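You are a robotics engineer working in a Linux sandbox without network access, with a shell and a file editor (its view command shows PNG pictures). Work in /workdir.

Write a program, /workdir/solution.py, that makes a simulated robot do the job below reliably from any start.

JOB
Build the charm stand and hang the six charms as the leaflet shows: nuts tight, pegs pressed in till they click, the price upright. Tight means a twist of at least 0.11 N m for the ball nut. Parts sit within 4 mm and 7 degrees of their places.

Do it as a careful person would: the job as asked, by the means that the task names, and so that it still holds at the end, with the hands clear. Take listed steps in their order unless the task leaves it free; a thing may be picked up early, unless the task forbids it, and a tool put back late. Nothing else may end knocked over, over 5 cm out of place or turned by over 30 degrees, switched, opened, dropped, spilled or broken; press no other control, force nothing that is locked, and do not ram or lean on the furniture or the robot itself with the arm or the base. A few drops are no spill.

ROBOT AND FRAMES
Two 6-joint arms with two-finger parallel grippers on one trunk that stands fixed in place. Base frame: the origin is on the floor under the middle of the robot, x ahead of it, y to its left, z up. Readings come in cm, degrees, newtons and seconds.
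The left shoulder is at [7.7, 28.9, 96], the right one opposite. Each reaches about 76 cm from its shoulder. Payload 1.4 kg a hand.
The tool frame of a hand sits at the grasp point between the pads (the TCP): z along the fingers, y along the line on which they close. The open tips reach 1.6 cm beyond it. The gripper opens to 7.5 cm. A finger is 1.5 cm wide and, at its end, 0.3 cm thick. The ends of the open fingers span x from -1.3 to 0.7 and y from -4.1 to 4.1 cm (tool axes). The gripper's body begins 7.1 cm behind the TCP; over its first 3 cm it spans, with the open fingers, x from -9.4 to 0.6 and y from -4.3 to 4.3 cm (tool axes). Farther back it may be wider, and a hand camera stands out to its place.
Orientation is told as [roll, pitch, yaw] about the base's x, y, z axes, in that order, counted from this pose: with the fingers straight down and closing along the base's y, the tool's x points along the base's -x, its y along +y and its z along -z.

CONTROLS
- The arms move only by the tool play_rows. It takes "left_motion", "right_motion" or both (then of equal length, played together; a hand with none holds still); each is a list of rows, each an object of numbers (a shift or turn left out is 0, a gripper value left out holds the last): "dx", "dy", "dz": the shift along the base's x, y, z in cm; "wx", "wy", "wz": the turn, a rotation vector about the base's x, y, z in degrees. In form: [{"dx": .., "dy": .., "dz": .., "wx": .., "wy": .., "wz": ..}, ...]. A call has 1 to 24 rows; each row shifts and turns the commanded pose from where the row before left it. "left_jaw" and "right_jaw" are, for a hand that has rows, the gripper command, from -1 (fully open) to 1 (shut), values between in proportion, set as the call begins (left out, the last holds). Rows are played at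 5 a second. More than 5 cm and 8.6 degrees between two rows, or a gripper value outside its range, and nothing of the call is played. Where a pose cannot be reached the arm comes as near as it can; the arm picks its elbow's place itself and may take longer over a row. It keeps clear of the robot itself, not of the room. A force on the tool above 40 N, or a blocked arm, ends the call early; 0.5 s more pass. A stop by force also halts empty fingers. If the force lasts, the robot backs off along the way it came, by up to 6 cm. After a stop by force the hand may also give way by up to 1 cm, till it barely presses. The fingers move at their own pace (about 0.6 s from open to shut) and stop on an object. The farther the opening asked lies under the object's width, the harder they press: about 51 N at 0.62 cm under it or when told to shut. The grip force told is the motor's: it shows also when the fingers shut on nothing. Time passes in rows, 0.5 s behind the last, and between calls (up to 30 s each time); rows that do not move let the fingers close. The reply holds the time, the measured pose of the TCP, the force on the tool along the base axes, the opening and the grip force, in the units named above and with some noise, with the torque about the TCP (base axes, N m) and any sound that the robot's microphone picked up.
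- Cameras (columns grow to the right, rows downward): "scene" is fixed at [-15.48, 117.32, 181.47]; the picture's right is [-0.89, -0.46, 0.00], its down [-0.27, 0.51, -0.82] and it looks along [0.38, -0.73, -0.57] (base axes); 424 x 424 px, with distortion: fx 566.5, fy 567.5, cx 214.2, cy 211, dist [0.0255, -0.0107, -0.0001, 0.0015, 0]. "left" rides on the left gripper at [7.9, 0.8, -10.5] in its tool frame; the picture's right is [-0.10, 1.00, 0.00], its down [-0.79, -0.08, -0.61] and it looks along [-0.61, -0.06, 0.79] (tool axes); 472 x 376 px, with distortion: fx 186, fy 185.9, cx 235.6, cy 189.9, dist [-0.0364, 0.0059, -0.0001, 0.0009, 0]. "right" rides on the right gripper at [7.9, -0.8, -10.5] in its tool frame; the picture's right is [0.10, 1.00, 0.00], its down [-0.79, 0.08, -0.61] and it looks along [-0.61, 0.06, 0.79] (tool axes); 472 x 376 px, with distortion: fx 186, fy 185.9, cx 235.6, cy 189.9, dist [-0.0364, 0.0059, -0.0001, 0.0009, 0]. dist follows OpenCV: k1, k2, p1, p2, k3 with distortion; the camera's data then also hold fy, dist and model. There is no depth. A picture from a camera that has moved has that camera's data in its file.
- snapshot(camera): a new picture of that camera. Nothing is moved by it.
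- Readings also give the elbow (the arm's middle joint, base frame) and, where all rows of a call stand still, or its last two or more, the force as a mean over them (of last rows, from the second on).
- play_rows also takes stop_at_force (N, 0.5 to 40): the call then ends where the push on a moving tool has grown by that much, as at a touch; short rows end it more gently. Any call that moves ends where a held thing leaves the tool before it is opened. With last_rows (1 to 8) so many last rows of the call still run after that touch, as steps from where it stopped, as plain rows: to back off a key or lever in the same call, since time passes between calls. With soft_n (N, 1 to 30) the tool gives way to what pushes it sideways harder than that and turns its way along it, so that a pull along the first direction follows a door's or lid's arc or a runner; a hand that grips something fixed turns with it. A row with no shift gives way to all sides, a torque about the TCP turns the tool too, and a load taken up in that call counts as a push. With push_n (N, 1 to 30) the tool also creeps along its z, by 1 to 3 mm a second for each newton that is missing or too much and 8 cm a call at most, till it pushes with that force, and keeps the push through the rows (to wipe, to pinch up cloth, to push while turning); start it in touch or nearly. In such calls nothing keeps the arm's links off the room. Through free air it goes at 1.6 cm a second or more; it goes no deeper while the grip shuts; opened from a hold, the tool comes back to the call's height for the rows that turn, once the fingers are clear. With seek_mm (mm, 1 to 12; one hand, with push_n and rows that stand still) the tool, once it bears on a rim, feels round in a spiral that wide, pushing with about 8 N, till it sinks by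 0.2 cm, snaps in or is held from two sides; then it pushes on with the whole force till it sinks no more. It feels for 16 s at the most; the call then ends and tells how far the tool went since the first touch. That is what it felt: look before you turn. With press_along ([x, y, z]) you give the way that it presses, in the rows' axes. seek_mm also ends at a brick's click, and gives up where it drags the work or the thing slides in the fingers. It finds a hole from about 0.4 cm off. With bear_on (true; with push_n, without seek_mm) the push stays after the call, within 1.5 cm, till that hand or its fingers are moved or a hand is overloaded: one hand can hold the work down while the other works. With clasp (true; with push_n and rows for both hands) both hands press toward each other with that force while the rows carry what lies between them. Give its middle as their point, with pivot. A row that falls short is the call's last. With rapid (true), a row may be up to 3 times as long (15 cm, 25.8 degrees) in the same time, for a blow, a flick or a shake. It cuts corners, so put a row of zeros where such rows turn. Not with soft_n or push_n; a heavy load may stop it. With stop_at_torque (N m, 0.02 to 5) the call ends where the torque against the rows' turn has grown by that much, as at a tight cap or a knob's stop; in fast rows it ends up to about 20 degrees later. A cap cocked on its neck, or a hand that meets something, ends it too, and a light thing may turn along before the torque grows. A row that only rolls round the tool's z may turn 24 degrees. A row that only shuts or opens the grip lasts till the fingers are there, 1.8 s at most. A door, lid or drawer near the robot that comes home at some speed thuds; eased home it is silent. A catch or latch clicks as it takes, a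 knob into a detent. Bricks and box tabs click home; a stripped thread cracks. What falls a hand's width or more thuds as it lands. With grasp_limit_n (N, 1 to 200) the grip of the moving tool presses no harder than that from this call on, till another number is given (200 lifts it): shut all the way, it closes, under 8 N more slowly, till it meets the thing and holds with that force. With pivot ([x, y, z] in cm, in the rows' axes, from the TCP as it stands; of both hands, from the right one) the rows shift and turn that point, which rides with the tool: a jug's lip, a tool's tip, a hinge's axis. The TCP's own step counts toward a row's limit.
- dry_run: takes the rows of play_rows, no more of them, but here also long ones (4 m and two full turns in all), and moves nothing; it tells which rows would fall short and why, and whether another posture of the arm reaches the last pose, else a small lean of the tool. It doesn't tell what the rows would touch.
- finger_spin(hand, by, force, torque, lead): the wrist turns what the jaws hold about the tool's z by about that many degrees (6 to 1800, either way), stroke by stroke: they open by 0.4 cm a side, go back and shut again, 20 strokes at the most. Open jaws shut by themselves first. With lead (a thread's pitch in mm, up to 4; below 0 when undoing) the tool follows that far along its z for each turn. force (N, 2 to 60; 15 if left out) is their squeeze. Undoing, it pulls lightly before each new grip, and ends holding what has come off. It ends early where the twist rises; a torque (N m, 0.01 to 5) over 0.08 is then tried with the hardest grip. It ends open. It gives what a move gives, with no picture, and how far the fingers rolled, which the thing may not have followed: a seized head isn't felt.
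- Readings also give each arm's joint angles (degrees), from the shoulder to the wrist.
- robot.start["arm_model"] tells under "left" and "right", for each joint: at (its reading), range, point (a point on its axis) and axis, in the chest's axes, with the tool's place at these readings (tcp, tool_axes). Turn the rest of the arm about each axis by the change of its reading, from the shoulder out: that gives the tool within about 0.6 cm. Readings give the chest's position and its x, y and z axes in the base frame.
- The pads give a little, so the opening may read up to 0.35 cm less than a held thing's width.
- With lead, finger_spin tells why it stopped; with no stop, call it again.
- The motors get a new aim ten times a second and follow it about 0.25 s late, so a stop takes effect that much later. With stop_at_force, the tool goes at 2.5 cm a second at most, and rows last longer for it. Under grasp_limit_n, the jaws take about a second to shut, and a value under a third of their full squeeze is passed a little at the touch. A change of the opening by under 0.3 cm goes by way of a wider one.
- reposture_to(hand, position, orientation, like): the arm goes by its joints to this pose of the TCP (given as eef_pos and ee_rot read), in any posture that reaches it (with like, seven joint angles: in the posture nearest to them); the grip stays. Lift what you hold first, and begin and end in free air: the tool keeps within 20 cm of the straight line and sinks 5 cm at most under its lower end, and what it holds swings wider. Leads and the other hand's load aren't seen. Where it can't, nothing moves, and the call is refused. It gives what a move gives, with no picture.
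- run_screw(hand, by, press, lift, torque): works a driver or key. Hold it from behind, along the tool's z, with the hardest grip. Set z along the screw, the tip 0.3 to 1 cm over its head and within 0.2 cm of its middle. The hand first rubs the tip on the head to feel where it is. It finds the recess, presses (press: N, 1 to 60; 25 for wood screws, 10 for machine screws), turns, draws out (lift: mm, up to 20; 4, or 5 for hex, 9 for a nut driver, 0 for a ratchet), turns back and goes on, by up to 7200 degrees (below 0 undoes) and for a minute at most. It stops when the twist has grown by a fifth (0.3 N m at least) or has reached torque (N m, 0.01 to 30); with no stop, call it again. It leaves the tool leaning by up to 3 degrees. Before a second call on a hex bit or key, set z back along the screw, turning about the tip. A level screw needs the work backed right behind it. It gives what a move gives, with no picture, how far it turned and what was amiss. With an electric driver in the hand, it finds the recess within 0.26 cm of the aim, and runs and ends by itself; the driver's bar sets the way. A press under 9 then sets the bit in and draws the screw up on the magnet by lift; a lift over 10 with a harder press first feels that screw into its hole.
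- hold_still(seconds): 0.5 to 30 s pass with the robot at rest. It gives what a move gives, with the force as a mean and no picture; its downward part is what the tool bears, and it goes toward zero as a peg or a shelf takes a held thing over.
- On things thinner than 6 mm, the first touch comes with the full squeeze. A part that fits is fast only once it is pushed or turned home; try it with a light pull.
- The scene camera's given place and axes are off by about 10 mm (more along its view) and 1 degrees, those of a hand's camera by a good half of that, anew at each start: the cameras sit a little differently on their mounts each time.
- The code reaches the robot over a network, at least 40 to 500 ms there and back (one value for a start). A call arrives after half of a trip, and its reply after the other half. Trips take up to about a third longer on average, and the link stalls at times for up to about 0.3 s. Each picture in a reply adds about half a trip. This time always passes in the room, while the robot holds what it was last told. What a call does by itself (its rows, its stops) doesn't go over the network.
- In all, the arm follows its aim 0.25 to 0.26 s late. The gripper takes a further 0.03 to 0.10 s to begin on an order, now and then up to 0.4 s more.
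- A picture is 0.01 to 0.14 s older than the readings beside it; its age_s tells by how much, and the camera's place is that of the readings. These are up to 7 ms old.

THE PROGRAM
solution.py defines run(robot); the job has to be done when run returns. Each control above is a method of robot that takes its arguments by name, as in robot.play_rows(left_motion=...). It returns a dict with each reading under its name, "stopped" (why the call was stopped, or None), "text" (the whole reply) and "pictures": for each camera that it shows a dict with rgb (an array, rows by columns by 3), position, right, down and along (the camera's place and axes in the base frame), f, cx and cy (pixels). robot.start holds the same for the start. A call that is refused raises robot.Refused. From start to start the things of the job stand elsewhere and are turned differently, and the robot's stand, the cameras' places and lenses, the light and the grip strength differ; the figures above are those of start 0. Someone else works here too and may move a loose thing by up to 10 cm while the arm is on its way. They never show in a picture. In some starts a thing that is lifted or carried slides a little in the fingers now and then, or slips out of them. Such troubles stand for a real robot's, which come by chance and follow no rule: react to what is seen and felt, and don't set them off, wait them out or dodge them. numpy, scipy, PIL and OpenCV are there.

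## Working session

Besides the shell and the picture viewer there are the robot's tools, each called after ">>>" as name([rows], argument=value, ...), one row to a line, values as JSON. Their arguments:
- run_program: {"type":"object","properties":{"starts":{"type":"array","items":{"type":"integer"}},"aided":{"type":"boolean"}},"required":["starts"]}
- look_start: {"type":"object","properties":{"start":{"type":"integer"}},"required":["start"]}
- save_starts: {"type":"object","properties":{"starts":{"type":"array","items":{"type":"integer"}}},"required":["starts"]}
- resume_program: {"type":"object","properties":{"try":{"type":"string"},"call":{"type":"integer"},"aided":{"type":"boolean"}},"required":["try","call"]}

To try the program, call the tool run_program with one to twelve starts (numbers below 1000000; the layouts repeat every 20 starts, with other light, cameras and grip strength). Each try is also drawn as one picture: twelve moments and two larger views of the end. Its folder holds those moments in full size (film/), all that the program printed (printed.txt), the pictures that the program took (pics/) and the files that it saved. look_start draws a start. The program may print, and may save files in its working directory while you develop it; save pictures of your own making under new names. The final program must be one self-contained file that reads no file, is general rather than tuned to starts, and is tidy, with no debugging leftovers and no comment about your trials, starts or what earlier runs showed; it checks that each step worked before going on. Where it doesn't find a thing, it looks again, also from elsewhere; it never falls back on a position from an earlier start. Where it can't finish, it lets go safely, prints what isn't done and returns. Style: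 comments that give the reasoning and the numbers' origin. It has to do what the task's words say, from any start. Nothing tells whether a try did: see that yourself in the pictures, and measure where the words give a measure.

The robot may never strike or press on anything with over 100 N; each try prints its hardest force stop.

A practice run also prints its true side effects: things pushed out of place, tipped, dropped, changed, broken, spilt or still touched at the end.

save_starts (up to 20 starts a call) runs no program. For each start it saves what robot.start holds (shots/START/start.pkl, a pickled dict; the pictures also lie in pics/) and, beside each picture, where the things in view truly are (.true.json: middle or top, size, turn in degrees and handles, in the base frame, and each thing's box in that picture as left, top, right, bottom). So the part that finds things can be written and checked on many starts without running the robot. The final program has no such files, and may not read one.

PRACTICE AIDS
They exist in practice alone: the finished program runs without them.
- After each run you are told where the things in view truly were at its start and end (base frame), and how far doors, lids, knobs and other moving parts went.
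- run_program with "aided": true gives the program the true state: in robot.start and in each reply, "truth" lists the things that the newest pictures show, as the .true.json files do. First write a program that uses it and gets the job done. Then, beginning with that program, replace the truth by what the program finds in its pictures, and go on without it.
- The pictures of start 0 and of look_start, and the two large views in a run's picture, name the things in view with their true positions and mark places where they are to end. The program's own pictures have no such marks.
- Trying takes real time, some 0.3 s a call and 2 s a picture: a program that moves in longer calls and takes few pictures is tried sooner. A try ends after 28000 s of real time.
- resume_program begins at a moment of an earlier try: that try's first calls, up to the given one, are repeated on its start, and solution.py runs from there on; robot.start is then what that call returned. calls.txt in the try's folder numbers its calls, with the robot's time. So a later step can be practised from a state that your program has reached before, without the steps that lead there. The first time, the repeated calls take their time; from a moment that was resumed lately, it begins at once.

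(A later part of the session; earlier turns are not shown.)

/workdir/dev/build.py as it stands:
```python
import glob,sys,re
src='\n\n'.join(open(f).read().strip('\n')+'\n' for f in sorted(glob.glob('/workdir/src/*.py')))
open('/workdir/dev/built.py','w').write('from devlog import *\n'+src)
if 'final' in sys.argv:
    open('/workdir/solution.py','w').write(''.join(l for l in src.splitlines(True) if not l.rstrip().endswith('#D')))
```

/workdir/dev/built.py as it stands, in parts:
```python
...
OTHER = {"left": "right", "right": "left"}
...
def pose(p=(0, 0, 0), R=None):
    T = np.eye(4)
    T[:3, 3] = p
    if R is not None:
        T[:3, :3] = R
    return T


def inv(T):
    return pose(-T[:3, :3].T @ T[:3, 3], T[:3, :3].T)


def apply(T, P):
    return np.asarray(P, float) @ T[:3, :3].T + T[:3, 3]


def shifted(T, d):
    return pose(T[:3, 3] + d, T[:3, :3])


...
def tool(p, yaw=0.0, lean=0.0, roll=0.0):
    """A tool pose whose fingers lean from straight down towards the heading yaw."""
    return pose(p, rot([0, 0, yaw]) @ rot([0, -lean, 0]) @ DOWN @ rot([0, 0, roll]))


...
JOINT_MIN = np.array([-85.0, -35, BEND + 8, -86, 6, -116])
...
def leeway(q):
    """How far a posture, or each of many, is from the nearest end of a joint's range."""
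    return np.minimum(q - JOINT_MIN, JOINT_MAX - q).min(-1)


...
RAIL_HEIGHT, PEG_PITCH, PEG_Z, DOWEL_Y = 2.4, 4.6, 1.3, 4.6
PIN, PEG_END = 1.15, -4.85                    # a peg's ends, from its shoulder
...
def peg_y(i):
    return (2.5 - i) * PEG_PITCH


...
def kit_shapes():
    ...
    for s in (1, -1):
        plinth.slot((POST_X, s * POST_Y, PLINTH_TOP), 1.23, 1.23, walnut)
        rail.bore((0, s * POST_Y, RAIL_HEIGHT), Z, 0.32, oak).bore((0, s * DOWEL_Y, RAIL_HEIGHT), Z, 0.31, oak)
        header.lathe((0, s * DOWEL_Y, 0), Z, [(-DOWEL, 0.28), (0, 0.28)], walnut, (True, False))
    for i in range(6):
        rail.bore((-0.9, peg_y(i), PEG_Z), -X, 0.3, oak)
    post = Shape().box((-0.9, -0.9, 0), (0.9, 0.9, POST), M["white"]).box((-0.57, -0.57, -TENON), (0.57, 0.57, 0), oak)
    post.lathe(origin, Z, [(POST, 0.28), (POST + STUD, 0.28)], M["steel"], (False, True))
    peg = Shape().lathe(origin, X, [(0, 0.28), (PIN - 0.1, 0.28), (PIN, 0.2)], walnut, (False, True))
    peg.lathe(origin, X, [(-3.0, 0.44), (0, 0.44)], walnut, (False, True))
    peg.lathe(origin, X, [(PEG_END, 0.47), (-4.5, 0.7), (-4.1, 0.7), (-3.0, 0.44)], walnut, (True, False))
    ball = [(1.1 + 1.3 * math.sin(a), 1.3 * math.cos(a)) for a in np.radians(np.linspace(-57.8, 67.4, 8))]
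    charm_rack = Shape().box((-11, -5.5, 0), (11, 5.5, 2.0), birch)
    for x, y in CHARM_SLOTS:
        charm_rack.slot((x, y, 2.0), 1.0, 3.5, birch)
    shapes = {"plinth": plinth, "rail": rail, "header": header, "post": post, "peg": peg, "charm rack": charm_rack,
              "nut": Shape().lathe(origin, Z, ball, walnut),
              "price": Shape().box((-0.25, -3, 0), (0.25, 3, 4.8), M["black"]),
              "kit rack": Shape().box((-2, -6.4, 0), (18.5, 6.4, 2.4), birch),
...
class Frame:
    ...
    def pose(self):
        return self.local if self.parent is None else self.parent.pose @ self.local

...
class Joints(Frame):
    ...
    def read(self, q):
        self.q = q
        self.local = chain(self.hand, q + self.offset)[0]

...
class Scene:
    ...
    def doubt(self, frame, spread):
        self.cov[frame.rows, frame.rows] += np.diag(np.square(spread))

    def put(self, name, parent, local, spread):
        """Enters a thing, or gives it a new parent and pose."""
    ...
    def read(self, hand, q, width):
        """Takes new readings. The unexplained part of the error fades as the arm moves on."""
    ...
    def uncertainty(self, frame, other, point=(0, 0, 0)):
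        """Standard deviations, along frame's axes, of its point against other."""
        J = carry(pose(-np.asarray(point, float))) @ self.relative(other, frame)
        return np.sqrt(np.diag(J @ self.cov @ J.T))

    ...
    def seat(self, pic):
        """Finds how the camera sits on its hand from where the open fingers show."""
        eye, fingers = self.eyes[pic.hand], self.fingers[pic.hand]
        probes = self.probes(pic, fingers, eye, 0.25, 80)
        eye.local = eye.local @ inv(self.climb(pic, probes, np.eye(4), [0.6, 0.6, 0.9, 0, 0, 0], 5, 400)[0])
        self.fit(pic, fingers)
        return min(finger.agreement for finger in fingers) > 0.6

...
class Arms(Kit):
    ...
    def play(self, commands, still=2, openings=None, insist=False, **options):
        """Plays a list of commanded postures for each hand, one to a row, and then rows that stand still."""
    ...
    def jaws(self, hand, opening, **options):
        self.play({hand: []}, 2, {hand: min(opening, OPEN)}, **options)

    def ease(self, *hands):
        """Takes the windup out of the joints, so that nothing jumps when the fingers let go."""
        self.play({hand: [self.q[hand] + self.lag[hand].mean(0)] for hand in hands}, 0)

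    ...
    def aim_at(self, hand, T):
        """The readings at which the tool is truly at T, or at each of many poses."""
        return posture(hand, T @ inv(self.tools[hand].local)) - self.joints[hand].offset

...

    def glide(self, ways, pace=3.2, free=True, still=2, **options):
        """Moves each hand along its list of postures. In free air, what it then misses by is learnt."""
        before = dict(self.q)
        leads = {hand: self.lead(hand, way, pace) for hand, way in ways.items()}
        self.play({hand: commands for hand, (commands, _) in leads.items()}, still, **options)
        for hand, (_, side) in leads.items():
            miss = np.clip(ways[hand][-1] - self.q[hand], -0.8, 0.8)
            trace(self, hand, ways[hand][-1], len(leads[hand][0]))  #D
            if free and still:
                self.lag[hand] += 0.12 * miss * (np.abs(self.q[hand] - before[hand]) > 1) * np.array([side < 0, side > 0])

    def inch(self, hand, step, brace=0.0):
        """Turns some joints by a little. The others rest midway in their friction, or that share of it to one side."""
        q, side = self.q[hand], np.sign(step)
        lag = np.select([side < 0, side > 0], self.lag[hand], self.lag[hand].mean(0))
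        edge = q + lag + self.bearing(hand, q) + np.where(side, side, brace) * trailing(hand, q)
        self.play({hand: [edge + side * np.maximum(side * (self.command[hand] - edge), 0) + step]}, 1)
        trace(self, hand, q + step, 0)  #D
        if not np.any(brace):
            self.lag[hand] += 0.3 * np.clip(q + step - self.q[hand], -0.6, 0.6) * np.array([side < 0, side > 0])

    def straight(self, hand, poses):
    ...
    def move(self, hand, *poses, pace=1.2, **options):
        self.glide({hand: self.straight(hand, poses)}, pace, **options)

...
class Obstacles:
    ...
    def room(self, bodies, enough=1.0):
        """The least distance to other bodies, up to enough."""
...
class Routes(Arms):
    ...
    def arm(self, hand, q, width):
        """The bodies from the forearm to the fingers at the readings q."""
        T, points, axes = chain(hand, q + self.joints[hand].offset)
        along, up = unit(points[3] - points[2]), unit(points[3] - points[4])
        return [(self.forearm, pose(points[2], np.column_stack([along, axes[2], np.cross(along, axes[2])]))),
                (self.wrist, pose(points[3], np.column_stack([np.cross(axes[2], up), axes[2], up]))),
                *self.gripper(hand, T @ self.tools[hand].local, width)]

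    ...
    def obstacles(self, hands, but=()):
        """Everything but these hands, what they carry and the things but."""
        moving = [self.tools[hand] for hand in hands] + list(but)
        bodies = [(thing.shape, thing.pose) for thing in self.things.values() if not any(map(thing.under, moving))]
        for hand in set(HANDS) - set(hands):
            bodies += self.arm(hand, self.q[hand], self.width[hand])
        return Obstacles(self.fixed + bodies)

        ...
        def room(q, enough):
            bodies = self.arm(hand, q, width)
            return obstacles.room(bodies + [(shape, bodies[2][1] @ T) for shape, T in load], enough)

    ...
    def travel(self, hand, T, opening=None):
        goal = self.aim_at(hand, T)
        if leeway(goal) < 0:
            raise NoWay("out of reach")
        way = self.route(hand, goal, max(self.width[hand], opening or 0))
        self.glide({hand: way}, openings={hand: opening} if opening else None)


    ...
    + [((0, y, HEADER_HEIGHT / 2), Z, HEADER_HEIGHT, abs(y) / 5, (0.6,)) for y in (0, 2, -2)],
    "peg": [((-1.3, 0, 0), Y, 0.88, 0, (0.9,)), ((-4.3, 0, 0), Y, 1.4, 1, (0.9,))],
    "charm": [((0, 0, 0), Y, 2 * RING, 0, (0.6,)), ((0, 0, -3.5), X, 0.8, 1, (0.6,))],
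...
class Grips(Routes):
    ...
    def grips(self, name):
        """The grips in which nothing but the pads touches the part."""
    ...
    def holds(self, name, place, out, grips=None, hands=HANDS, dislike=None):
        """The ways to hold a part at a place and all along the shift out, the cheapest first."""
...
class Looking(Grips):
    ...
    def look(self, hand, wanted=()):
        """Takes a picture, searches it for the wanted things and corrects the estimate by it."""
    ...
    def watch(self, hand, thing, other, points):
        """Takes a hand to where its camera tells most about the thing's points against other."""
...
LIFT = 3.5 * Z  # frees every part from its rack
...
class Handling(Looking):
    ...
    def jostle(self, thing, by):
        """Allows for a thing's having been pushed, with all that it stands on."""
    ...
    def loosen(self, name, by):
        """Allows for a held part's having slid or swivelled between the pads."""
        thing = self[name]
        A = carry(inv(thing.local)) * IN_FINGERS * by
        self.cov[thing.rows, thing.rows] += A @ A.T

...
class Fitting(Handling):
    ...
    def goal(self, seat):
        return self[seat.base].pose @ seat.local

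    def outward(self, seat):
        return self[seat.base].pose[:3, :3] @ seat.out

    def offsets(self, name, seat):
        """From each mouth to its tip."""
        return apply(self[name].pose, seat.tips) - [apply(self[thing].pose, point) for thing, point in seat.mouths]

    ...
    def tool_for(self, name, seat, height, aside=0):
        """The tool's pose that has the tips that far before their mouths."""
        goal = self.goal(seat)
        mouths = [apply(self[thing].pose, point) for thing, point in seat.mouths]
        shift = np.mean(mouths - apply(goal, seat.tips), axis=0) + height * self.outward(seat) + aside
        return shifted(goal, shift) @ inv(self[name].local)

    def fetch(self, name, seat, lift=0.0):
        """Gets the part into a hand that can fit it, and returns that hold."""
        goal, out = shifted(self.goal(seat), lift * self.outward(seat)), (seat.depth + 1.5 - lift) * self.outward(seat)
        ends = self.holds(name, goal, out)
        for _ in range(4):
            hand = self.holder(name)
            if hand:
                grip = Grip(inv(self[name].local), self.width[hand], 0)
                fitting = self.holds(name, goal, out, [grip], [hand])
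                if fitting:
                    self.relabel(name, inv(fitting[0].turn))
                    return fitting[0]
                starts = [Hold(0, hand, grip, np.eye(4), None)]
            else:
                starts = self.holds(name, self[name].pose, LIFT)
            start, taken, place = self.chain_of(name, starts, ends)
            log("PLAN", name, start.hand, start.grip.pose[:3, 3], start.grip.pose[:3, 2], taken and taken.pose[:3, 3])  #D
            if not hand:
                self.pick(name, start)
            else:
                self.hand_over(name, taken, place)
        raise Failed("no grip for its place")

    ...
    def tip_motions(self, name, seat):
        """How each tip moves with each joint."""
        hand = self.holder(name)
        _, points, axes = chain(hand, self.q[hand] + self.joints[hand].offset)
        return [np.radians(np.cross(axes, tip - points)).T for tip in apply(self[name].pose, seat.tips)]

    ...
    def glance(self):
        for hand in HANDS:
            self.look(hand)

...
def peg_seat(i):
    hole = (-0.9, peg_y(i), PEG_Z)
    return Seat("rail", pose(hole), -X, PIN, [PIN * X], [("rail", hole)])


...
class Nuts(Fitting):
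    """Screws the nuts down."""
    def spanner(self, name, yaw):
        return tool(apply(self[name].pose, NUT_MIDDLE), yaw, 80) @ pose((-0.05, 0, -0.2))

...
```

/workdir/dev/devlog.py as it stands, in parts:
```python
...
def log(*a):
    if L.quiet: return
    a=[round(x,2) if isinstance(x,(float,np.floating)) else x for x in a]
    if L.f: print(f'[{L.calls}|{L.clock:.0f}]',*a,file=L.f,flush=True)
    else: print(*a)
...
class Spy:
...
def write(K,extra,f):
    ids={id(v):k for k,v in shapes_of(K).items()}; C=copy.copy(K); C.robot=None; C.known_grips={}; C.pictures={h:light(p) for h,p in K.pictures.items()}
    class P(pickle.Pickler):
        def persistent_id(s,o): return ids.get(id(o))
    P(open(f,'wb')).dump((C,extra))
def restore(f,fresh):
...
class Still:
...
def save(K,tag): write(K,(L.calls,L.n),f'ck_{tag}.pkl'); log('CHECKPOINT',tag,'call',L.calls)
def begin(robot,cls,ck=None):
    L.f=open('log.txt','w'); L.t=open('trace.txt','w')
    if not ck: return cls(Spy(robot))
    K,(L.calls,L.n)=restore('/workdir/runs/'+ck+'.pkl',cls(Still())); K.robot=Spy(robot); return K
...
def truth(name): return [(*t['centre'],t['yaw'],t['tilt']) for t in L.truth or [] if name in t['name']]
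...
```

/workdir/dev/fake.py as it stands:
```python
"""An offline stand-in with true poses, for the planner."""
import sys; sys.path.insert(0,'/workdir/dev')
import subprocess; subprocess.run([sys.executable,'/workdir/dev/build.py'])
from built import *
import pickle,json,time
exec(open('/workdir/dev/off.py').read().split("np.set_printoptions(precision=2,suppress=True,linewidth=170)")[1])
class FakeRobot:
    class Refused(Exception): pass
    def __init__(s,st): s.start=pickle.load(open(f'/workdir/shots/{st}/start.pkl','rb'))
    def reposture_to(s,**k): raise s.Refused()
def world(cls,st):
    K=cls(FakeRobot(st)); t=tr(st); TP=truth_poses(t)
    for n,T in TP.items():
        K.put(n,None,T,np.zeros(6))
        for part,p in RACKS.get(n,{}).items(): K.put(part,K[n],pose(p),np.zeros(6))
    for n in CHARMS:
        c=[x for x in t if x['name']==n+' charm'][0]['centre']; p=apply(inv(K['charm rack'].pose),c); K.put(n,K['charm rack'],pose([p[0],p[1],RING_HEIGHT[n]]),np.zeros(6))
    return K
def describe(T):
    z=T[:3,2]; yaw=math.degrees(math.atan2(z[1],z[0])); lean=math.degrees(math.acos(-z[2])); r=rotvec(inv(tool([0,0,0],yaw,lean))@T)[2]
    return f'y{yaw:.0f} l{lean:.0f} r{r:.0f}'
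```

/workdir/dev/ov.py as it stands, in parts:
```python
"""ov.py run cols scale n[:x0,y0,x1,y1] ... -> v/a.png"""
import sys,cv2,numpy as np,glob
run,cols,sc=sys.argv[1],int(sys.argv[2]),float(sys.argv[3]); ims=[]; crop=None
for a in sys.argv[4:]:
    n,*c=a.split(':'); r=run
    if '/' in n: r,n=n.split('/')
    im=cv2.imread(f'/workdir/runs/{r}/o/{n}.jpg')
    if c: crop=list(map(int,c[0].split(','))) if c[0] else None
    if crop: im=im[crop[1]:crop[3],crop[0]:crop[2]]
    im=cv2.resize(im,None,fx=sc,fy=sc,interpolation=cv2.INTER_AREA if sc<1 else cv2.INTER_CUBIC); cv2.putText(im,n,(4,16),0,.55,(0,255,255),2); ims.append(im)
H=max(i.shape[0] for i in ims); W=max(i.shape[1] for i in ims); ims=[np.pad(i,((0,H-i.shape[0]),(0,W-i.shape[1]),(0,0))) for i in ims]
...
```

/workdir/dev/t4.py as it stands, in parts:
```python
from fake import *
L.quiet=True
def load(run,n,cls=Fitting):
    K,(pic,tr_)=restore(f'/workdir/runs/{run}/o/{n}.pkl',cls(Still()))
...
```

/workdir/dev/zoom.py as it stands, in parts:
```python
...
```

```bash
cd /workdir; grep LOOK runs/025_start2/log.txt | cut -c1-150 | head -12; cd dev; cat > t7.py <<'E'
from t4 import *
import glob
ns=sorted(int(f.split('/')[-1][:-4]) for f in glob.glob('/workdir/runs/025_start2/o/*.pkl'))
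for n in ns[3:]:
    K,p,t=load('025_start2',n,Nuts); h='left'
    a=K.aim_at(h,K.spanner('nut 0',30)); print(n,K.q[h].round(),K.q[h]-a,'cmd',K.command[h]-K.q[h],apply(inv(K.spanner('nut 0',30)),K.tools[h].pose[:3,3]),[x['centre'] for x in t if 'plinth' in x['name']])
print(K.lag['left'])
E
python3 t7.py; cd ..; python3 dev/ov.py 025_start2 3 0.5 $(ls runs/025_start2/o/*.jpg | sed 's/.*\///;s/.jpg//' | sort -n | head -6)
```

```text
[334|600] LOOK 67 left flower:0.50/6
[335|600] LOOK 68 right 
[338|608] LOOK 69 left star:0.00/7 tree:0.33/6
[341|614] LOOK 70 left rail:0.06/62 nut0:0.00/18
[348|626] LOOK 71 left plinth:0.00/28 post1:0.00/17 pegrack:0.43/7 rail:0.05/43 nut0:0.00/14 star:0.00/8 tree:0.43/7
[350|630] LOOK 72 left rail:0.02/49 nut0:0.19/26
[357|640] LOOK 73 left plinth:0.13/30 post1:0.30/23 pegrack:0.57/7 rail:0.33/55 star:0.00/9 tree:0.38/8
[359|644] LOOK 74 left rail:0.38/61 nut0:0.48/23
[366|660] LOOK 75 left nut0:0.55/22
[373|676] LOOK 76 left nut0:0.50/22
[380|690] LOOK 77 left nut0:0.48/23
[387|706] LOOK 78 left nut0:0.56/16
70 [ 36.  41.  97. -30. 152.  23.] [ 0.1   0.64 -0.02 -0.74 -0.73 -0.42] cmd [ 0.63  2.38 -2.87  2.89  1.83  0.99] [ 0.46 -0.31  0.01] [[61.9, -5.5, 74.9]]
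71 [  5.  41.  95. -25.  26. -19.] [ -30.95    1.69   -3.44    4.31 -126.64  -42.09] cmd [ 0.28  0.48 -1.08  0.84  0.8   0.54] [0.08 0.65 1.36] [[61.6, -4.3, 74.9]]
72 [ 36.  40.  99. -30. 153.  23.] [ 0.01  0.72 -0.38  0.01  0.08 -0.24] cmd [ 0.82  2.18 -2.44  2.16  1.32  0.77] [ 0.4  -0.06  0.11] [[61.3, -4.4, 74.9]]
73 [  6.  40.  96. -27.  28. -17.] [ -30.63    0.01   -1.16    1.69 -125.08  -40.94] cmd [ 0.43  0.28 -0.54  0.27  0.94  0.58] [-0.41  0.58  1.21] [[61.3, -4.4, 74.9]]
74 [ 36.  42.  95. -29. 152.  23.] [-0.13  0.53  0.17 -0.22 -0.46 -0.32] cmd [ 0.96  2.21 -2.78  2.47  1.72  0.94] [0.57 0.04 0.15] [[61.3, -4.4, 74.9]]
75 [ 35.  42.  95. -28. 152.  23.] [-0.02  0.58 -0.27  0.67 -0.1   0.57] cmd [ 0.85  2.21 -2.54  1.98  1.37  0.39] [ 0.53 -0.01  0.08] [[61.9, -4.2, 74.9]]
76 [ 34.  43.  92. -27. 150.  23.] [ 0.01  0.39 -0.25  1.12 -0.13  0.8 ] cmd [ 0.83  2.38 -2.56  1.54  1.42  0.16] [0.5  0.01 0.02] [[63.0, -4.4, 74.9]]
77 [ 33.  46.  88. -27. 150.  22.] [-0.05  0.72 -0.4   0.47 -0.26  0.63] cmd [ 0.88  2.08 -2.44  2.04  1.53  0.28] [ 0.56 -0.1   0.14] [[64.4, -4.5, 74.9]]
78 [ 33.  48.  85. -26. 149.  21.] [ 0.22  0.42  0.2  -0.36 -0.57  0.14] cmd [ 0.61  2.34 -3.03  2.82  1.83  0.79] [ 0.53 -0.28 -0.12] [[66.6, -5.0, 74.9]]
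79 [ 32.  53.  75. -22. 149.  21.] [ 0.31  1.61 -1.89  1.17  0.04  0.32] cmd [ 0.52  1.24 -1.05  1.28  1.24  0.59] [ 0.71 -0.54  0.04] [[66.2, -5.0, 74.9]]
80 [ 32.  53.  75. -21. 149.  21.] [ 0.3   1.49 -1.85  1.54  0.16  0.41] cmd [ 0.52  1.32 -1.01  0.87  1.06  0.53] [ 0.7  -0.44  0.02] [[66.1, -5.0, 74.9]]
[[ 0.07  0.11 -1.91  0.08  0.01  0.1 ]
 [ 0.33  1.28 -0.44  1.43  0.56  0.28]]
```

View /workdir/v/a.png

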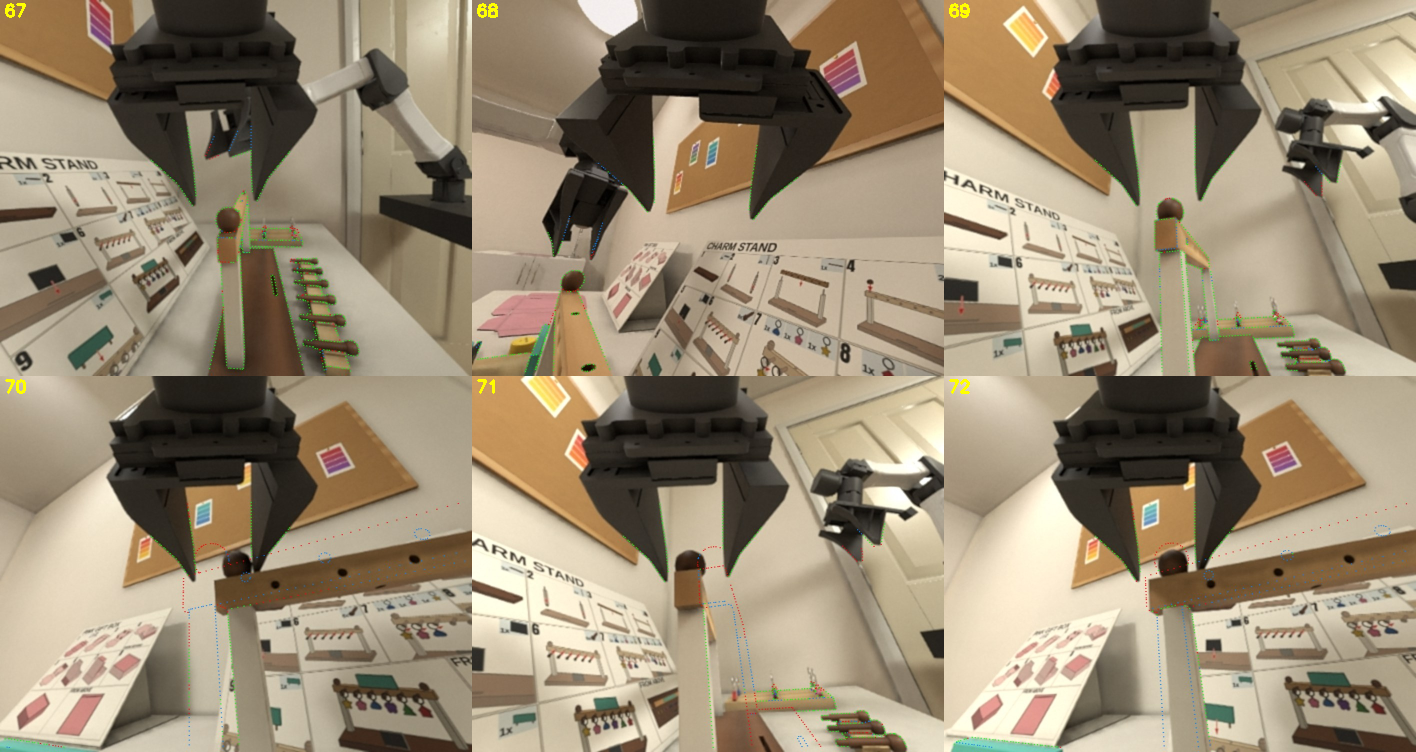

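```bash
cd /workdir
python3 - <<'E'
s=open('/workdir/src/50_arms.py').read()
s=s.replace('''            miss = np.clip(ways[hand][-1] - self.q[hand], -0.8, 0.8)
''','')
s=s.replace('''                self.lag[hand] += 0.12 * miss * (np.abs(self.q[hand] - before[hand]) > 1) * np.array([side < 0, side > 0])
''','''                self.learn(hand, ways[hand][-1], side * (np.abs(self.q[hand] - before[hand]) > 1), 0.12)
''')
s=s.replace('''    def glide(self, ways''','''    def learn(self, hand, aim, side, rate):
        """Takes note of what the joints missed their aim by. Near full stretch that says nothing."""
        if self.q[hand][2] > JOINT_MIN[2] + 15:
            miss = np.clip(aim - self.q[hand], -0.6, 0.6) * np.array([side < 0, side > 0])
            self.lag[hand] = np.clip(self.lag[hand] + rate * miss, -0.45, 0.45)

    def glide(self, ways''')
s=s.replace('''            self.lag[hand] += 0.3 * np.clip(q + step - self.q[hand], -0.6, 0.6) * np.array([side < 0, side > 0])
''','''            self.learn(hand, q + step, side, 0.3)
''')
open('/workdir/src/50_arms.py','w').write(s)
s=open('/workdir/src/75_fitting.py').read()
s=s.replace("def fetch(self, name, seat, lift=0.0):","def fetch(self, name, seat, lift=0.0, dislike=None):").replace("ends = self.holds(name, goal, out)","ends = self.holds(name, goal, out, dislike=dislike)")
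s=s.replace("self.holds(name, goal, out, [grip], [hand])","self.holds(name, goal, out, [grip], [hand], dislike)").replace("self.holds(name, self[name].pose, LIFT)","self.holds(name, self[name].pose, LIFT, dislike=dislike)")
open('/workdir/src/75_fitting.py','w').write(s)
s=open('/workdir/src/60_grips.py').read()
s=s.replace('''[((-1.3, 0, 0), Y, 0.88, 0, (0.9,)), ((-4.3, 0, 0), Y, 1.4, 1, (0.9,))]''','''[((-4.3, 0, 0), Y, 1.4, 0, (0.6,))]''')
open('/workdir/src/60_grips.py','w').write(s)
E
python3 dev/build.py; cat > solution.py <<'E'
import sys; sys.path.insert(0,'/workdir/dev')
from built import *
def tl(K,tag,n,seat):
    p=K[n].pose[:3,3]; pg=[t for t in truth('charm peg') if t[2]>80]
    log(tag,K.offsets(n,seat).ravel(),K.uncertainty(K[n],K['rail'],PIN*X)[:3],pg,truth('rail'),truth('plinth'),truth('post')[:1])
@guarded
def run(robot):
    K=begin(robot,Nuts,'016_start2/ck_frame'); n='peg 2'; seat=peg_seat(2)
    hold=K.fetch(n,seat,dislike=lambda hand,P: 8*np.abs(P[...,2,1])+3*(1-P[...,0,2])); h=hold.hand; log(h,K[n].local)
    K.travel(h,K.tool_for(n,seat,2)); K.look(h); K.watch(OTHER[h],K[n],K[seat.base],seat.tips); K.look(OTHER[h])
    K.move(h,K.tool_for(n,seat,.6)); K.glance(); tl(K,'hover',n,seat); save(K,'peg')
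    def rub(extra=0):
        J=K.tip_motions(n,seat)[0]; out=K.outward(seat); P=np.eye(3)-np.outer(out,out)
        step=np.zeros(6); step[:2]=np.linalg.lstsq(P@J[:,:2],-P@K.offsets(n,seat)[0],rcond=None)[0]
        step[np.abs(step)<.03]=0
        K.inch(h,step,1e-3); K.jostle(K['rail'],.1); K.loosen(n,.2); K.glance()
    K.move(h,shifted(K.tool_for(n,seat,-.9),.3*Z),free=False,pace=.5); K.jostle(K['rail'],.3); K.loosen(n,.3); K.glance(); tl(K,'leant',n,seat)
    for i in range(6):
        rub(); tl(K,f'rub {i}',n,seat)
    save(K,'rubbed')
    for i in range(3):
        K.move(h,shifted(K.tools[h].pose,-.6*K.outward(seat)),free=False,pace=.5); K.jostle(K['rail'],.3); K.loosen(n,.3); K.glance(); tl(K,'further',n,seat); log(K.robot.last[h+'_contact_force'])
    K.move(h,shifted(K.tools[h].pose,1.6*K.outward(seat)),free=False,pace=.5); K.jostle(K['rail'],.3); K.glance(); tl(K,'back',n,seat); save(K,'back')
E
```

```text
(no output)
```

>>> resume_program(try="016_start2", call=141, aided=true)

```text
start 2: the program ran to its end; ended at 242 s after 0 calls; force stops 0; side effects: none; picture: runs/026_start2/film.png
truly, at the start (base frame, cm): stand plinth middle [59.2, -4.7, 74.9], turned -90.0 degrees; stand post middle [66.0, 27.4, 83.5], turned -90.0 degrees; stand post middle [66.0, 20.4, 83.5], turned -90.0 degrees; peg rail middle [37.0, -8.1, 75.2], turned -89.0 degrees; star charm middle [56.8, -34.4, 77.8], turned -90.0 degrees; flower charm middle [47.8, -28.8, 77.9], turned -90.0 degrees; cloud charm middle [65.8, -34.4, 77.5], turned -90.0 degrees; butterfly charm middle [56.8, -28.8, 77.8], turned -90.0 degrees; tree charm middle [47.8, -34.4, 77.8], turned -90.0 degrees; house charm middle [65.8, -28.8, 77.8], turned -90.0 degrees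; header sign middle [57.5, 24.0, 77.9], turned -90.0 degrees; price board middle [49.5, 24.0, 77.7], turned -90.0 degrees; ball nut middle [39.2, 21.5, 75.2], turned -31.0 degrees; ball nut middle [39.4, 12.0, 75.2], turned -87.0 degrees; charm peg middle [48.5, 6.8, 75.8], turned -92.0 degrees; charm peg middle [48.3, 2.7, 75.8], turned -92.0 degrees
truly, at the end (base frame, cm): stand plinth middle [59.1, -4.7, 74.9], turned -90.0 degrees; stand post middle [61.4, 9.5, 82.9], turned -90.0 degrees; stand post middle [61.3, -18.9, 82.9], turned 89.0 degrees; peg rail middle [61.4, -4.7, 89.5], turned -90.0 degrees; star charm middle [56.8, -34.4, 77.8], turned -90.0 degrees; flower charm middle [47.8, -28.8, 77.9], turned -90.0 degrees; cloud charm middle [65.8, -34.4, 77.5], turned -90.0 degrees; butterfly charm middle [56.8, -28.8, 77.8], turned -90.0 degrees; tree charm middle [47.8, -34.4, 77.8], turned -90.0 degrees; house charm middle [65.8, -28.8, 77.8], turned -90.0 degrees; header sign middle [57.5, 24.0, 77.9], turned -90.0 degrees; price board middle [49.5, 24.0, 77.7], turned -90.0 degrees; ball nut middle [39.2, 21.5, 75.2], turned -31.0 degrees; ball nut middle [39.4, 12.0, 75.2], turned -87.0 degrees; charm peg middle [48.5, 6.8, 75.8], turned -92.0 degrees; charm peg middle [48.3, 2.7, 75.8], turned -92.0 degrees
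```

```bash
cd /workdir; cat runs/026_start2/log.txt | grep -v "stops so far: [0-9]*$" | cut -c1-220
```

```text
[141|0] CRASH Traceback (most recent call last):
  File "/workdir/dev/devlog.py", line 73, in run
    try: f(robot)
         ~^^^^^^^
  File "solution.py", line 9, in run
    hold=K.fetch(n,seat,dislike=lambda hand,P: 8*np.abs(P[...,2,1])+3*(1-P[...,0,2])); h=hold.hand; log(h,K[n].local)
  File "/workdir/dev/built.py", line 1739, in fetch
    start, taken, place = self.chain_of(name, starts, ends)
                          ~~~~~~~~~~~~~^^^^^^^^^^^^^^^^^^^^
  File "/workdir/dev/built.py", line 1504, in chain_of
    raise Failed("no way to hold it")
built.Failed: no way to hold it
```

```bash
cd /workdir/dev; cat > t7.py <<'E'
from t4 import *
K,_=restore('/workdir/runs/016_start2/ck_frame.pkl',Nuts(Still())); n='peg 2'; seat=peg_seat(2)
for d in (0.6,0.9,1.1):
  for x in (-4.3,):
    GRIP_PLACES['peg']=[((x,0,0),Y,1.4,0,(d,))]; K.known_grips={}
    print(d,len(K.grips(n)),[(h.hand,round(h.cost,1),describe(K[n].pose@h.turn@h.grip.pose)) for h in K.holds(n,K[n].pose,LIFT)][:12])
    print([(h.hand,round(h.cost,1),describe(K.goal(seat)@h.turn@h.grip.pose)) for h in K.holds(n,K.goal(seat),-2.6*X)][:8])
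print(K[n].local,K[n].pose)
E
python3 t7.py
```

```text
0.6 72 []
[('left', np.float64(0.3), 'y1 l80 r0'), ('left', np.float64(0.3), 'y1 l70 r0'), ('left', np.float64(0.3), 'y1 l60 r0'), ('left', np.float64(0.3), 'y1 l50 r0'), ('left', np.float64(0.3), 'y1 l40 r0'), ('left', np.float64(0.3), 'y-50 l52 r-63'), ('left', np.float64(0.3), 'y-53 l35 r-59'), ('left', np.float64(0.3), 'y-40 l41 r-49')]
0.9 72 [('left', np.float64(2.1), 'y-1 l50 r0'), ('left', np.float64(2.1), 'y-1 l50 r0'), ('right', np.float64(2.1), 'y-1 l50 r0'), ('right', np.float64(2.1), 'y-1 l50 r0'), ('left', np.float64(2.5), 'y-1 l10 r0'), ('left', np.float64(2.5), 'y-1 l10 r0'), ('right', np.float64(2.5), 'y-1 l10 r0'), ('right', np.float64(2.5), 'y-1 l10 r0')]
[('left', np.float64(0.4), 'y1 l80 r0'), ('left', np.float64(0.4), 'y1 l70 r0'), ('left', np.float64(0.4), 'y1 l60 r0'), ('left', np.float64(0.4), 'y1 l50 r0'), ('left', np.float64(0.4), 'y1 l40 r0'), ('left', np.float64(0.4), 'y-50 l52 r-63'), ('left', np.float64(0.4), 'y-53 l35 r-59'), ('left', np.float64(0.4), 'y-40 l41 r-49')]
1.1 72 [('left', np.float64(1.4), 'y-1 l50 r0'), ('right', np.float64(1.4), 'y-1 l50 r0'), ('left', np.float64(1.4), 'y-1 l50 r0'), ('right', np.float64(1.4), 'y-1 l50 r0'), ('right', np.float64(2.0), 'y-1 l40 r0'), ('left', np.float64(2.0), 'y-1 l40 r0'), ('right', np.float64(2.0), 'y-1 l40 r0'), ('left', np.float64(2.0), 'y-1 l40 r0'), ('left', np.float64(2.7), 'y-1 l30 r0'), ('left', np.float64(2.7), 'y-1 l30 r0'), ('right', np.float64(2.7), 'y-1 l30 r0'), ('right', np.float64(2.7), 'y-1 l30 r0')]
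[('left', np.float64(0.6), 'y1 l80 r0'), ('left', np.float64(0.6), 'y1 l70 r0'), ('left', np.float64(0.6), 'y1 l60 r0'), ('left', np.float64(0.6), 'y1 l50 r0'), ('left', np.float64(0.6), 'y1 l40 r0'), ('left', np.float64(0.6), 'y-53 l35 r-59'), ('left', np.float64(0.6), 'y-40 l41 r-49'), ('left', np.float64(0.6), 'y-11 l51 r-19')]
[[ 1.   -0.    0.    2.2 ]
 [ 0.    1.   -0.    2.12]
 [-0.    0.    1.    1.86]
 [ 0.    0.    0.    1.  ]] [[ 1.    0.01  0.   49.7 ]
 [-0.01  1.   -0.   -0.35]
 [-0.    0.    1.   75.86]
 [ 0.    0.    0.    1.  ]]
```

```bash
cd /workdir; sed -i 's/\[((-4.3, 0, 0), Y, 1.4, 0, (0.6,))\]/[((-4.3, 0, 0), Y, 1.4, 0, (0.95,))]/' src/60_grips.py; python3 dev/build.py
```

```text
(no output)
```

>>> resume_program(try="016_start2", call=141, aided=true)

```text
start 2: the program ran to its end; ended at 287 s after 49 calls; force stops 0; side effects: cs peg2 is still touched; picture: runs/027_start2/film.png
truly, at the start (base frame, cm): stand plinth middle [59.2, -4.7, 74.9], turned -90.0 degrees; stand post middle [66.0, 27.4, 83.5], turned -90.0 degrees; stand post middle [66.0, 20.4, 83.5], turned -90.0 degrees; peg rail middle [37.0, -8.1, 75.2], turned -89.0 degrees; star charm middle [56.8, -34.4, 77.8], turned -90.0 degrees; flower charm middle [47.8, -28.8, 77.9], turned -90.0 degrees; cloud charm middle [65.8, -34.4, 77.5], turned -90.0 degrees; butterfly charm middle [56.8, -28.8, 77.8], turned -90.0 degrees; tree charm middle [47.8, -34.4, 77.8], turned -90.0 degrees; house charm middle [65.8, -28.8, 77.8], turned -90.0 degrees; header sign middle [57.5, 24.0, 77.9], turned -90.0 degrees; price board middle [49.5, 24.0, 77.7], turned -90.0 degrees; ball nut middle [39.2, 21.5, 75.2], turned -31.0 degrees; ball nut middle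 [39.4, 12.0, 75.2], turned -87.0 degrees; charm peg middle [48.5, 6.8, 75.8], turned -92.0 degrees; charm peg middle [48.3, 2.7, 75.8], turned -92.0 degrees
truly, at the end (base frame, cm): stand plinth middle [59.3, -4.7, 74.9], turned -91.0 degrees; stand post middle [61.5, 9.5, 82.9], turned -91.0 degrees; stand post middle [61.1, -18.9, 82.9], turned 89.0 degrees; peg rail middle [61.1, -4.7, 89.5], turned -91.0 degrees; star charm middle [56.8, -34.4, 77.8], turned -90.0 degrees; flower charm middle [47.8, -28.8, 77.9], turned -90.0 degrees; cloud charm middle [65.8, -34.4, 77.5], turned -90.0 degrees; butterfly charm middle [56.8, -28.8, 77.8], turned -90.0 degrees; tree charm middle [47.8, -34.4, 77.8], turned -90.0 degrees; house charm middle [65.8, -28.8, 77.8], turned -90.0 degrees; header sign middle [57.5, 24.0, 77.9], turned -90.0 degrees; price board middle [49.5, 24.0, 77.7], turned -90.0 degrees; ball nut middle [39.2, 21.5, 75.2], turned -31.0 degrees; ball nut middle [39.4, 12.0, 75.2], turned -87.0 degrees; charm peg middle [48.5, 6.8, 75.8], turned -92.0 degrees; charm peg middle [48.3, 2.7, 75.8], turned -92.0 degrees
```

```bash
cd /workdir; cat runs/027_start2/log.txt | grep -v "stops so far: [0-9]*$" | cut -c1-220
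```

```text
[141|0] PLAN peg 2 left [-4.98  0.    0.67] [ 0.77  0.   -0.64] None
[143|246] LOOK 45 left price:0.46/13 peg0:0.59/17 peg2:0.45/11 peg3:0.55/11 peg4:0.50/14 cloud:0.50/6
[145|248] LOOK 46 left peg2:0.45/11 peg3:0.36/11
[146|250]   at grip [ 0.01 -0.03 -0.07] [0.17 0.31 0.04]
[147|251]   clasp peg 2 left 1.22 of 1.4
[149|253] LOOK 47 left peg0:0.55/22 peg2:0.80/10 peg4:0.59/17
[149|253] left [[-0.64  0.   -0.77 -2.79]
 [-0.    1.    0.   -0.01]
 [ 0.77  0.   -0.64  4.35]
 [ 0.    0.    0.    1.  ]]
[151|255] LOOK 48 left peg2:0.78/9 house:0.54/13
[154|263] LOOK 49 right price:0.40/10 peg2:0.39/41
[156|265] LOOK 50 left peg2:1.00/9
[157|265] LOOK 51 right peg2:0.38/39
[157|265] hover [-0.78  0.13 -0.17] [0.05 0.05 0.03] [(56.8, -2.1, 89.4, -90.0, 91)] [(61.4, -4.7, 89.5, -90.0, 90)] [(59.1, -4.7, 74.9, -90.0, 0)] [(61.4, 9.5, 82.9, -90.0, 0)]
[157|265] CHECKPOINT peg call 157
[159|267] LOOK 52 left peg2:0.78/9 house:0.53/17
[160|267] LOOK 53 right price:0.29/7 peg2:0.55/33
[160|267] leant [ 0.12 -0.06 -0.12] [0.05 0.06 0.04] [(58.2, -2.4, 89.5, -90.0, 91)] [(62.0, -4.7, 89.5, -90.0, 88)] [(59.1, -4.7, 74.9, -90.0, 0)] [(61.7, 9.5, 82.9, -90.0, 2)]
[162|269] LOOK 54 left peg2:0.82/11 house:0.53/17
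[163|269] LOOK 55 right price:0.44/9 peg2:0.46/35
[163|269] rub 0 [ 0.12 -0.06 -0.12] [0.05 0.06 0.04] [(58.3, -2.3, 89.5, -90.0, 91)] [(62.0, -4.6, 89.5, -90.0, 88)] [(59.1, -4.7, 74.9, -90.0, 0)] [(61.7, 9.5, 82.9, -90.0, 3)]
[165|271] LOOK 56 left peg2:0.90/10 house:0.53/17
[166|271] LOOK 57 right price:0.50/10 peg2:0.49/35
[166|271] rub 1 [ 0.13 -0.06 -0.11] [0.05 0.06 0.04] [(58.3, -2.3, 89.5, -90.0, 91)] [(62.0, -4.6, 89.5, -90.0, 87)] [(59.1, -4.7, 74.9, -90.0, 0)] [(61.7, 9.6, 82.9, -90.0, 3)]
[168|272] LOOK 58 left peg2:1.00/9 cloud:0.57/7 house:0.53/17
[169|272] LOOK 59 right price:0.44/9 peg2:0.44/34
[169|272] rub 2 [ 0.11 -0.05 -0.12] [0.05 0.06 0.04] [(58.3, -2.3, 89.5, -90.0, 91)] [(62.1, -4.6, 89.5, -90.0, 87)] [(59.1, -4.7, 74.9, -90.0, 0)] [(61.7, 9.6, 82.9, -90.0, 3)]
[171|274] LOOK 60 left peg2:0.90/10 cloud:0.57/7 house:0.47/17
[172|274] LOOK 61 right price:0.33/9 peg2:0.55/33
[172|274] rub 3 [ 0.1  -0.05 -0.12] [0.05 0.06 0.04] [(58.3, -2.3, 89.5, -90.0, 91)] [(62.1, -4.6, 89.5, -90.0, 87)] [(59.1, -4.7, 74.9, -90.0, 0)] [(61.7, 9.6, 82.9, -90.0, 3)]
[174|276] LOOK 62 left peg2:0.82/11 cloud:0.57/7 house:0.41/17
[175|276] LOOK 63 right peg2:0.50/34
[175|276] rub 4 [ 0.1  -0.04 -0.13] [0.04 0.06 0.04] [(58.3, -2.3, 89.6, -90.0, 91)] [(62.1, -4.6, 89.5, -90.0, 87)] [(59.1, -4.7, 74.9, -90.0, 0)] [(61.7, 9.6, 82.9, -90.0, 3)]
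[177|277] LOOK 64 left peg2:0.70/10 house:0.59/17
[178|277] LOOK 65 right peg2:0.47/34
[178|277] rub 5 [ 0.11 -0.04 -0.12] [0.05 0.06 0.04] [(58.3, -2.2, 89.6, -90.0, 90)] [(62.1, -4.5, 89.5, -90.0, 87)] [(59.1, -4.7, 74.9, -90.0, 0)] [(61.7, 9.6, 82.9, -90.0, 3)]
[178|277] CHECKPOINT rubbed call 178
[180|280] LOOK 66 left peg2:0.70/10 house:0.59/17
[181|280] LOOK 67 right peg2:0.35/34
[181|280] further [ 0.18 -0.04 -0.17] [0.05 0.07 0.05] [(58.6, -2.4, 89.5, -90.0, 90)] [(62.2, -4.7, 89.5, -90.0, 87)] [(59.1, -4.7, 74.9, -90.0, 0)] [(61.8, 9.5, 82.9, -90.0, 3)]
[181|280] [-4.3, 2.2, 1.0]
[183|282] LOOK 68 left peg2:0.89/9 cloud:0.57/7
[184|282] LOOK 69 right peg2:0.52/33
[184|282] further [ 0.2  -0.03 -0.18] [0.05 0.07 0.04] [(58.8, -2.4, 89.6, -91.0, 90)] [(62.4, -4.8, 89.5, -90.0, 86)] [(59.1, -4.7, 74.9, -90.0, 0)] [(61.9, 9.5, 82.9, -90.0, 4)]
[184|282] [-4.9, 3.0, 0.3]
[186|284] LOOK 70 left peg2:0.80/10 cloud:0.57/7 house:0.53/17
[187|284] LOOK 71 right price:0.55/11 peg2:0.34/32
[187|284] further [ 0.25 -0.03 -0.17] [0.05 0.07 0.05] [(59.0, -2.6, 89.6, -91.0, 90)] [(62.5, -4.9, 89.5, -91.0, 86)] [(59.3, -4.7, 74.9, -91.0, 0)] [(62.3, 9.4, 82.9, -91.0, 4)]
[187|284] [-4.9, 3.3, 1.6]
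[189|287] LOOK 72 left peg2:0.90/10
[190|287] LOOK 73 right price:0.00/6 peg2:0.39/33
[190|287] back [ 0.29 -0.01 -0.12] [0.06 0.07 0.04] [(57.6, -2.4, 89.5, -91.0, 90)] [(61.1, -4.7, 89.5, -91.0, 92)] [(59.3, -4.7, 74.9, -91.0, 0)] [(61.5, 9.5, 82.9, -91.0, 2)]
[190|287] CHECKPOINT back call 190
```

```bash
cd /workdir/dev; python3 zoom.py "peg 2" "(-1,0,0)" 32 5 027_start2/50 51 70 71
```

```text
(no output)
```

View /workdir/v/a.png

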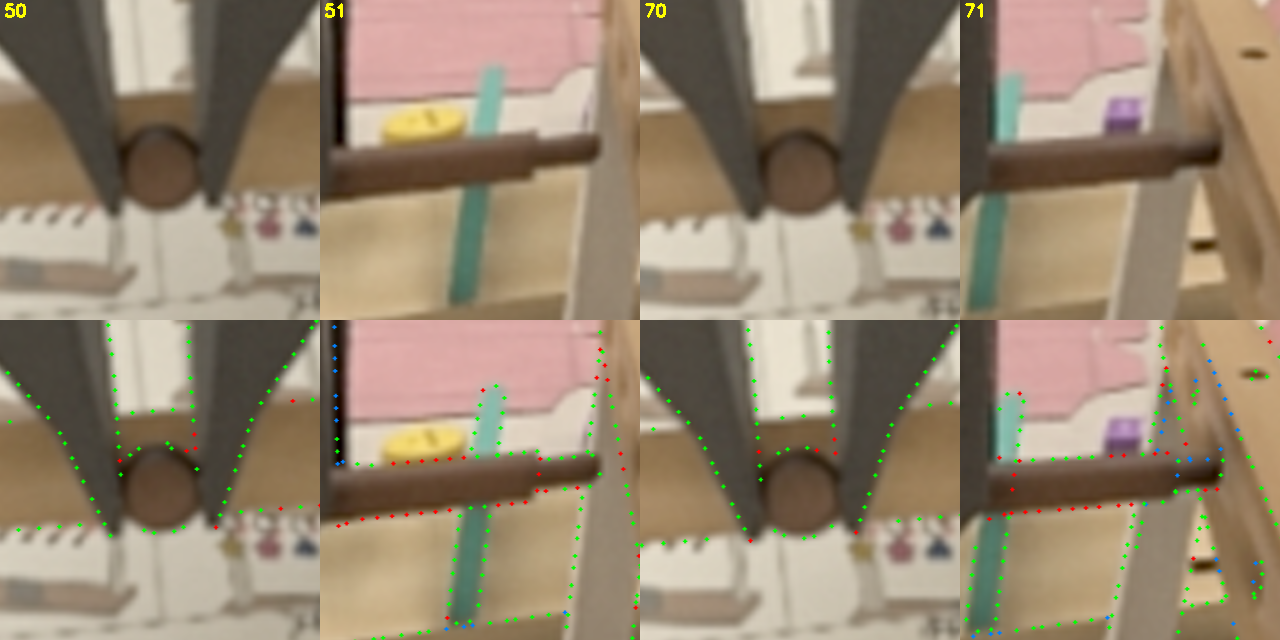

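```bash
cd /workdir; python3 - <<'E'
s=open('/workdir/src/30_parts.py').read()
s=s.replace("[(0, 0.28), (PIN - 0.1, 0.28), (PIN, 0.2)]","[(0, 0.26), (PIN - 0.1, 0.26), (PIN, 0.2)]").replace("[(-3.0, 0.44), (0, 0.44)]","[(-3.0, 0.4), (0, 0.4)]").replace("(-3.0, 0.44)], walnut","(-3.0, 0.4)], walnut")
open('/workdir/src/30_parts.py','w').write(s)
E
python3 dev/build.py; cat > solution.py <<'E'
import sys; sys.path.insert(0,'/workdir/dev')
from built import *
def tl(K,tag,n,seat):
    pg=[t for t in truth('charm peg') if t[2]>80]
    log(tag,K.offsets(n,seat).ravel(),pg,truth('rail'),truth('plinth'),truth('post')[:1],K.width['left'],K.robot.last['left_finger_force'])
@guarded
def run(robot):
    K=begin(robot,Nuts,'027_start2/ck_back'); n='peg 2'; seat=peg_seat(2); h='left'
    K.move(h,shifted(K.tools[h].pose,-.3*K.outward(seat)),free=False,pace=.5)
    K.ease(h); K.jaws(h,3.4); K.jostle(K['rail'],.3); K.put(n,K['rail'],seat.local@pose(-.75*X),[.15,.02,.02,0,2,2])
    K.move(h,K.tools[h].pose@pose(-5*Z)); K.glance(); tl(K,'released',n,seat)
    phi=42
    def pinch(roll):
        E=np.array([.9,peg_y(2),2.4]); A=np.array([-.9-4.85-.75,peg_y(2),PEG_Z-.55])
        T=tool(E,0,phi,roll); T=shifted(T,T[:3,1]*(T[:3,1]@(A-E))/2)@pose((.2,0,-.3))
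        return K['rail'].pose@T
    log([(r,leeway(K.aim_at(h,pinch(r))),K.obstacles([h]).room(K.arm(h,K.aim_at(h,pinch(r)),7.5))) for r in (90,-90)])
    roll=max((90,-90),key=lambda r:leeway(K.aim_at(h,pinch(r))))
    K.travel(h,pinch(roll)@pose(-6.5*Z),7.5); K.glance(); K.move(h,pinch(roll)@pose(-5.3*Z)); K.glance(); save(K,'above')
    K.move(h,pinch(roll),pace=.8); K.jostle(K['rail'],.2); K.glance(); tl(K,'astride',n,seat); log((inv(pinch(roll))@K.tools[h].pose)[:3,3])
    for F in (3,6,9,12,16,22,30,45):
        K.jaws(h,0,grasp_limit_n=F); K.play({h:[]},4); K.jostle(K['rail'],.2); K.doubt(K[n],[.15,0,0,0,1,1]); K.look('right'); tl(K,f'F {F}',n,seat)
        if K.sounds: log(K.sounds); break
    K.jaws(h,7.5,grasp_limit_n=200); K.move(h,K.tools[h].pose@pose(-6*Z)); K.glance(); tl(K,'end',n,seat)
E
```

```text
(no output)
```

>>> resume_program(try="027_start2", call=190, aided=true)

```text
start 2: the program ran to its end; ended at 338 s after 43 calls; force stops 0; side effects: none; picture: runs/028_start2/film.png
truly, at the start (base frame, cm): stand plinth middle [59.2, -4.7, 74.9], turned -90.0 degrees; stand post middle [66.0, 27.4, 83.5], turned -90.0 degrees; stand post middle [66.0, 20.4, 83.5], turned -90.0 degrees; peg rail middle [37.0, -8.1, 75.2], turned -89.0 degrees; star charm middle [56.8, -34.4, 77.8], turned -90.0 degrees; flower charm middle [47.8, -28.8, 77.9], turned -90.0 degrees; cloud charm middle [65.8, -34.4, 77.5], turned -90.0 degrees; butterfly charm middle [56.8, -28.8, 77.8], turned -90.0 degrees; tree charm middle [47.8, -34.4, 77.8], turned -90.0 degrees; house charm middle [65.8, -28.8, 77.8], turned -90.0 degrees; header sign middle [57.5, 24.0, 77.9], turned -90.0 degrees; price board middle [49.5, 24.0, 77.7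], turned -90.0 degrees; ball nut middle [39.2, 21.5, 75.2], turned -31.0 degrees; ball nut middle [39.4, 12.0, 75.2], turned -87.0 degrees; charm peg middle [48.5, 6.8, 75.8], turned -92.0 degrees; charm peg middle [48.3, 2.7, 75.8], turned -92.0 degrees
truly, at the end (base frame, cm): stand plinth middle [60.5, -4.4, 74.9], turned -94.0 degrees; stand post middle [63.9, 9.7, 82.9], turned -94.0 degrees; stand post middle [61.7, -18.7, 82.9], turned 86.0 degrees; peg rail middle [62.8, -4.5, 89.5], turned -94.0 degrees; star charm middle [56.8, -34.4, 77.8], turned -90.0 degrees; cloud charm middle [65.8, -34.4, 77.5], turned -90.0 degrees; butterfly charm middle [56.8, -28.8, 77.8], turned -90.0 degrees; tree charm middle [47.8, -34.4, 77.8], turned -90.0 degrees; header sign middle [57.5, 24.0, 77.9], turned -90.0 degrees; price board middle [49.5, 24.0, 77.7], turned -90.0 degrees; ball nut middle [39.2, 21.5, 75.2], turned -31.0 degrees; ball nut middle [39.4, 12.0, 75.2], turned -87.0 degrees; charm peg middle [48.5, 6.8, 75.8], turned -92.0 degrees; charm peg middle [48.3, 2.7, 75.8], turned -92.0 degrees; charm peg middle [52.0, -7.2, 74.6], turned -95.0 degrees; charm peg middle [48.0, -5.7, 75.8], turned -92.0 degrees
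```

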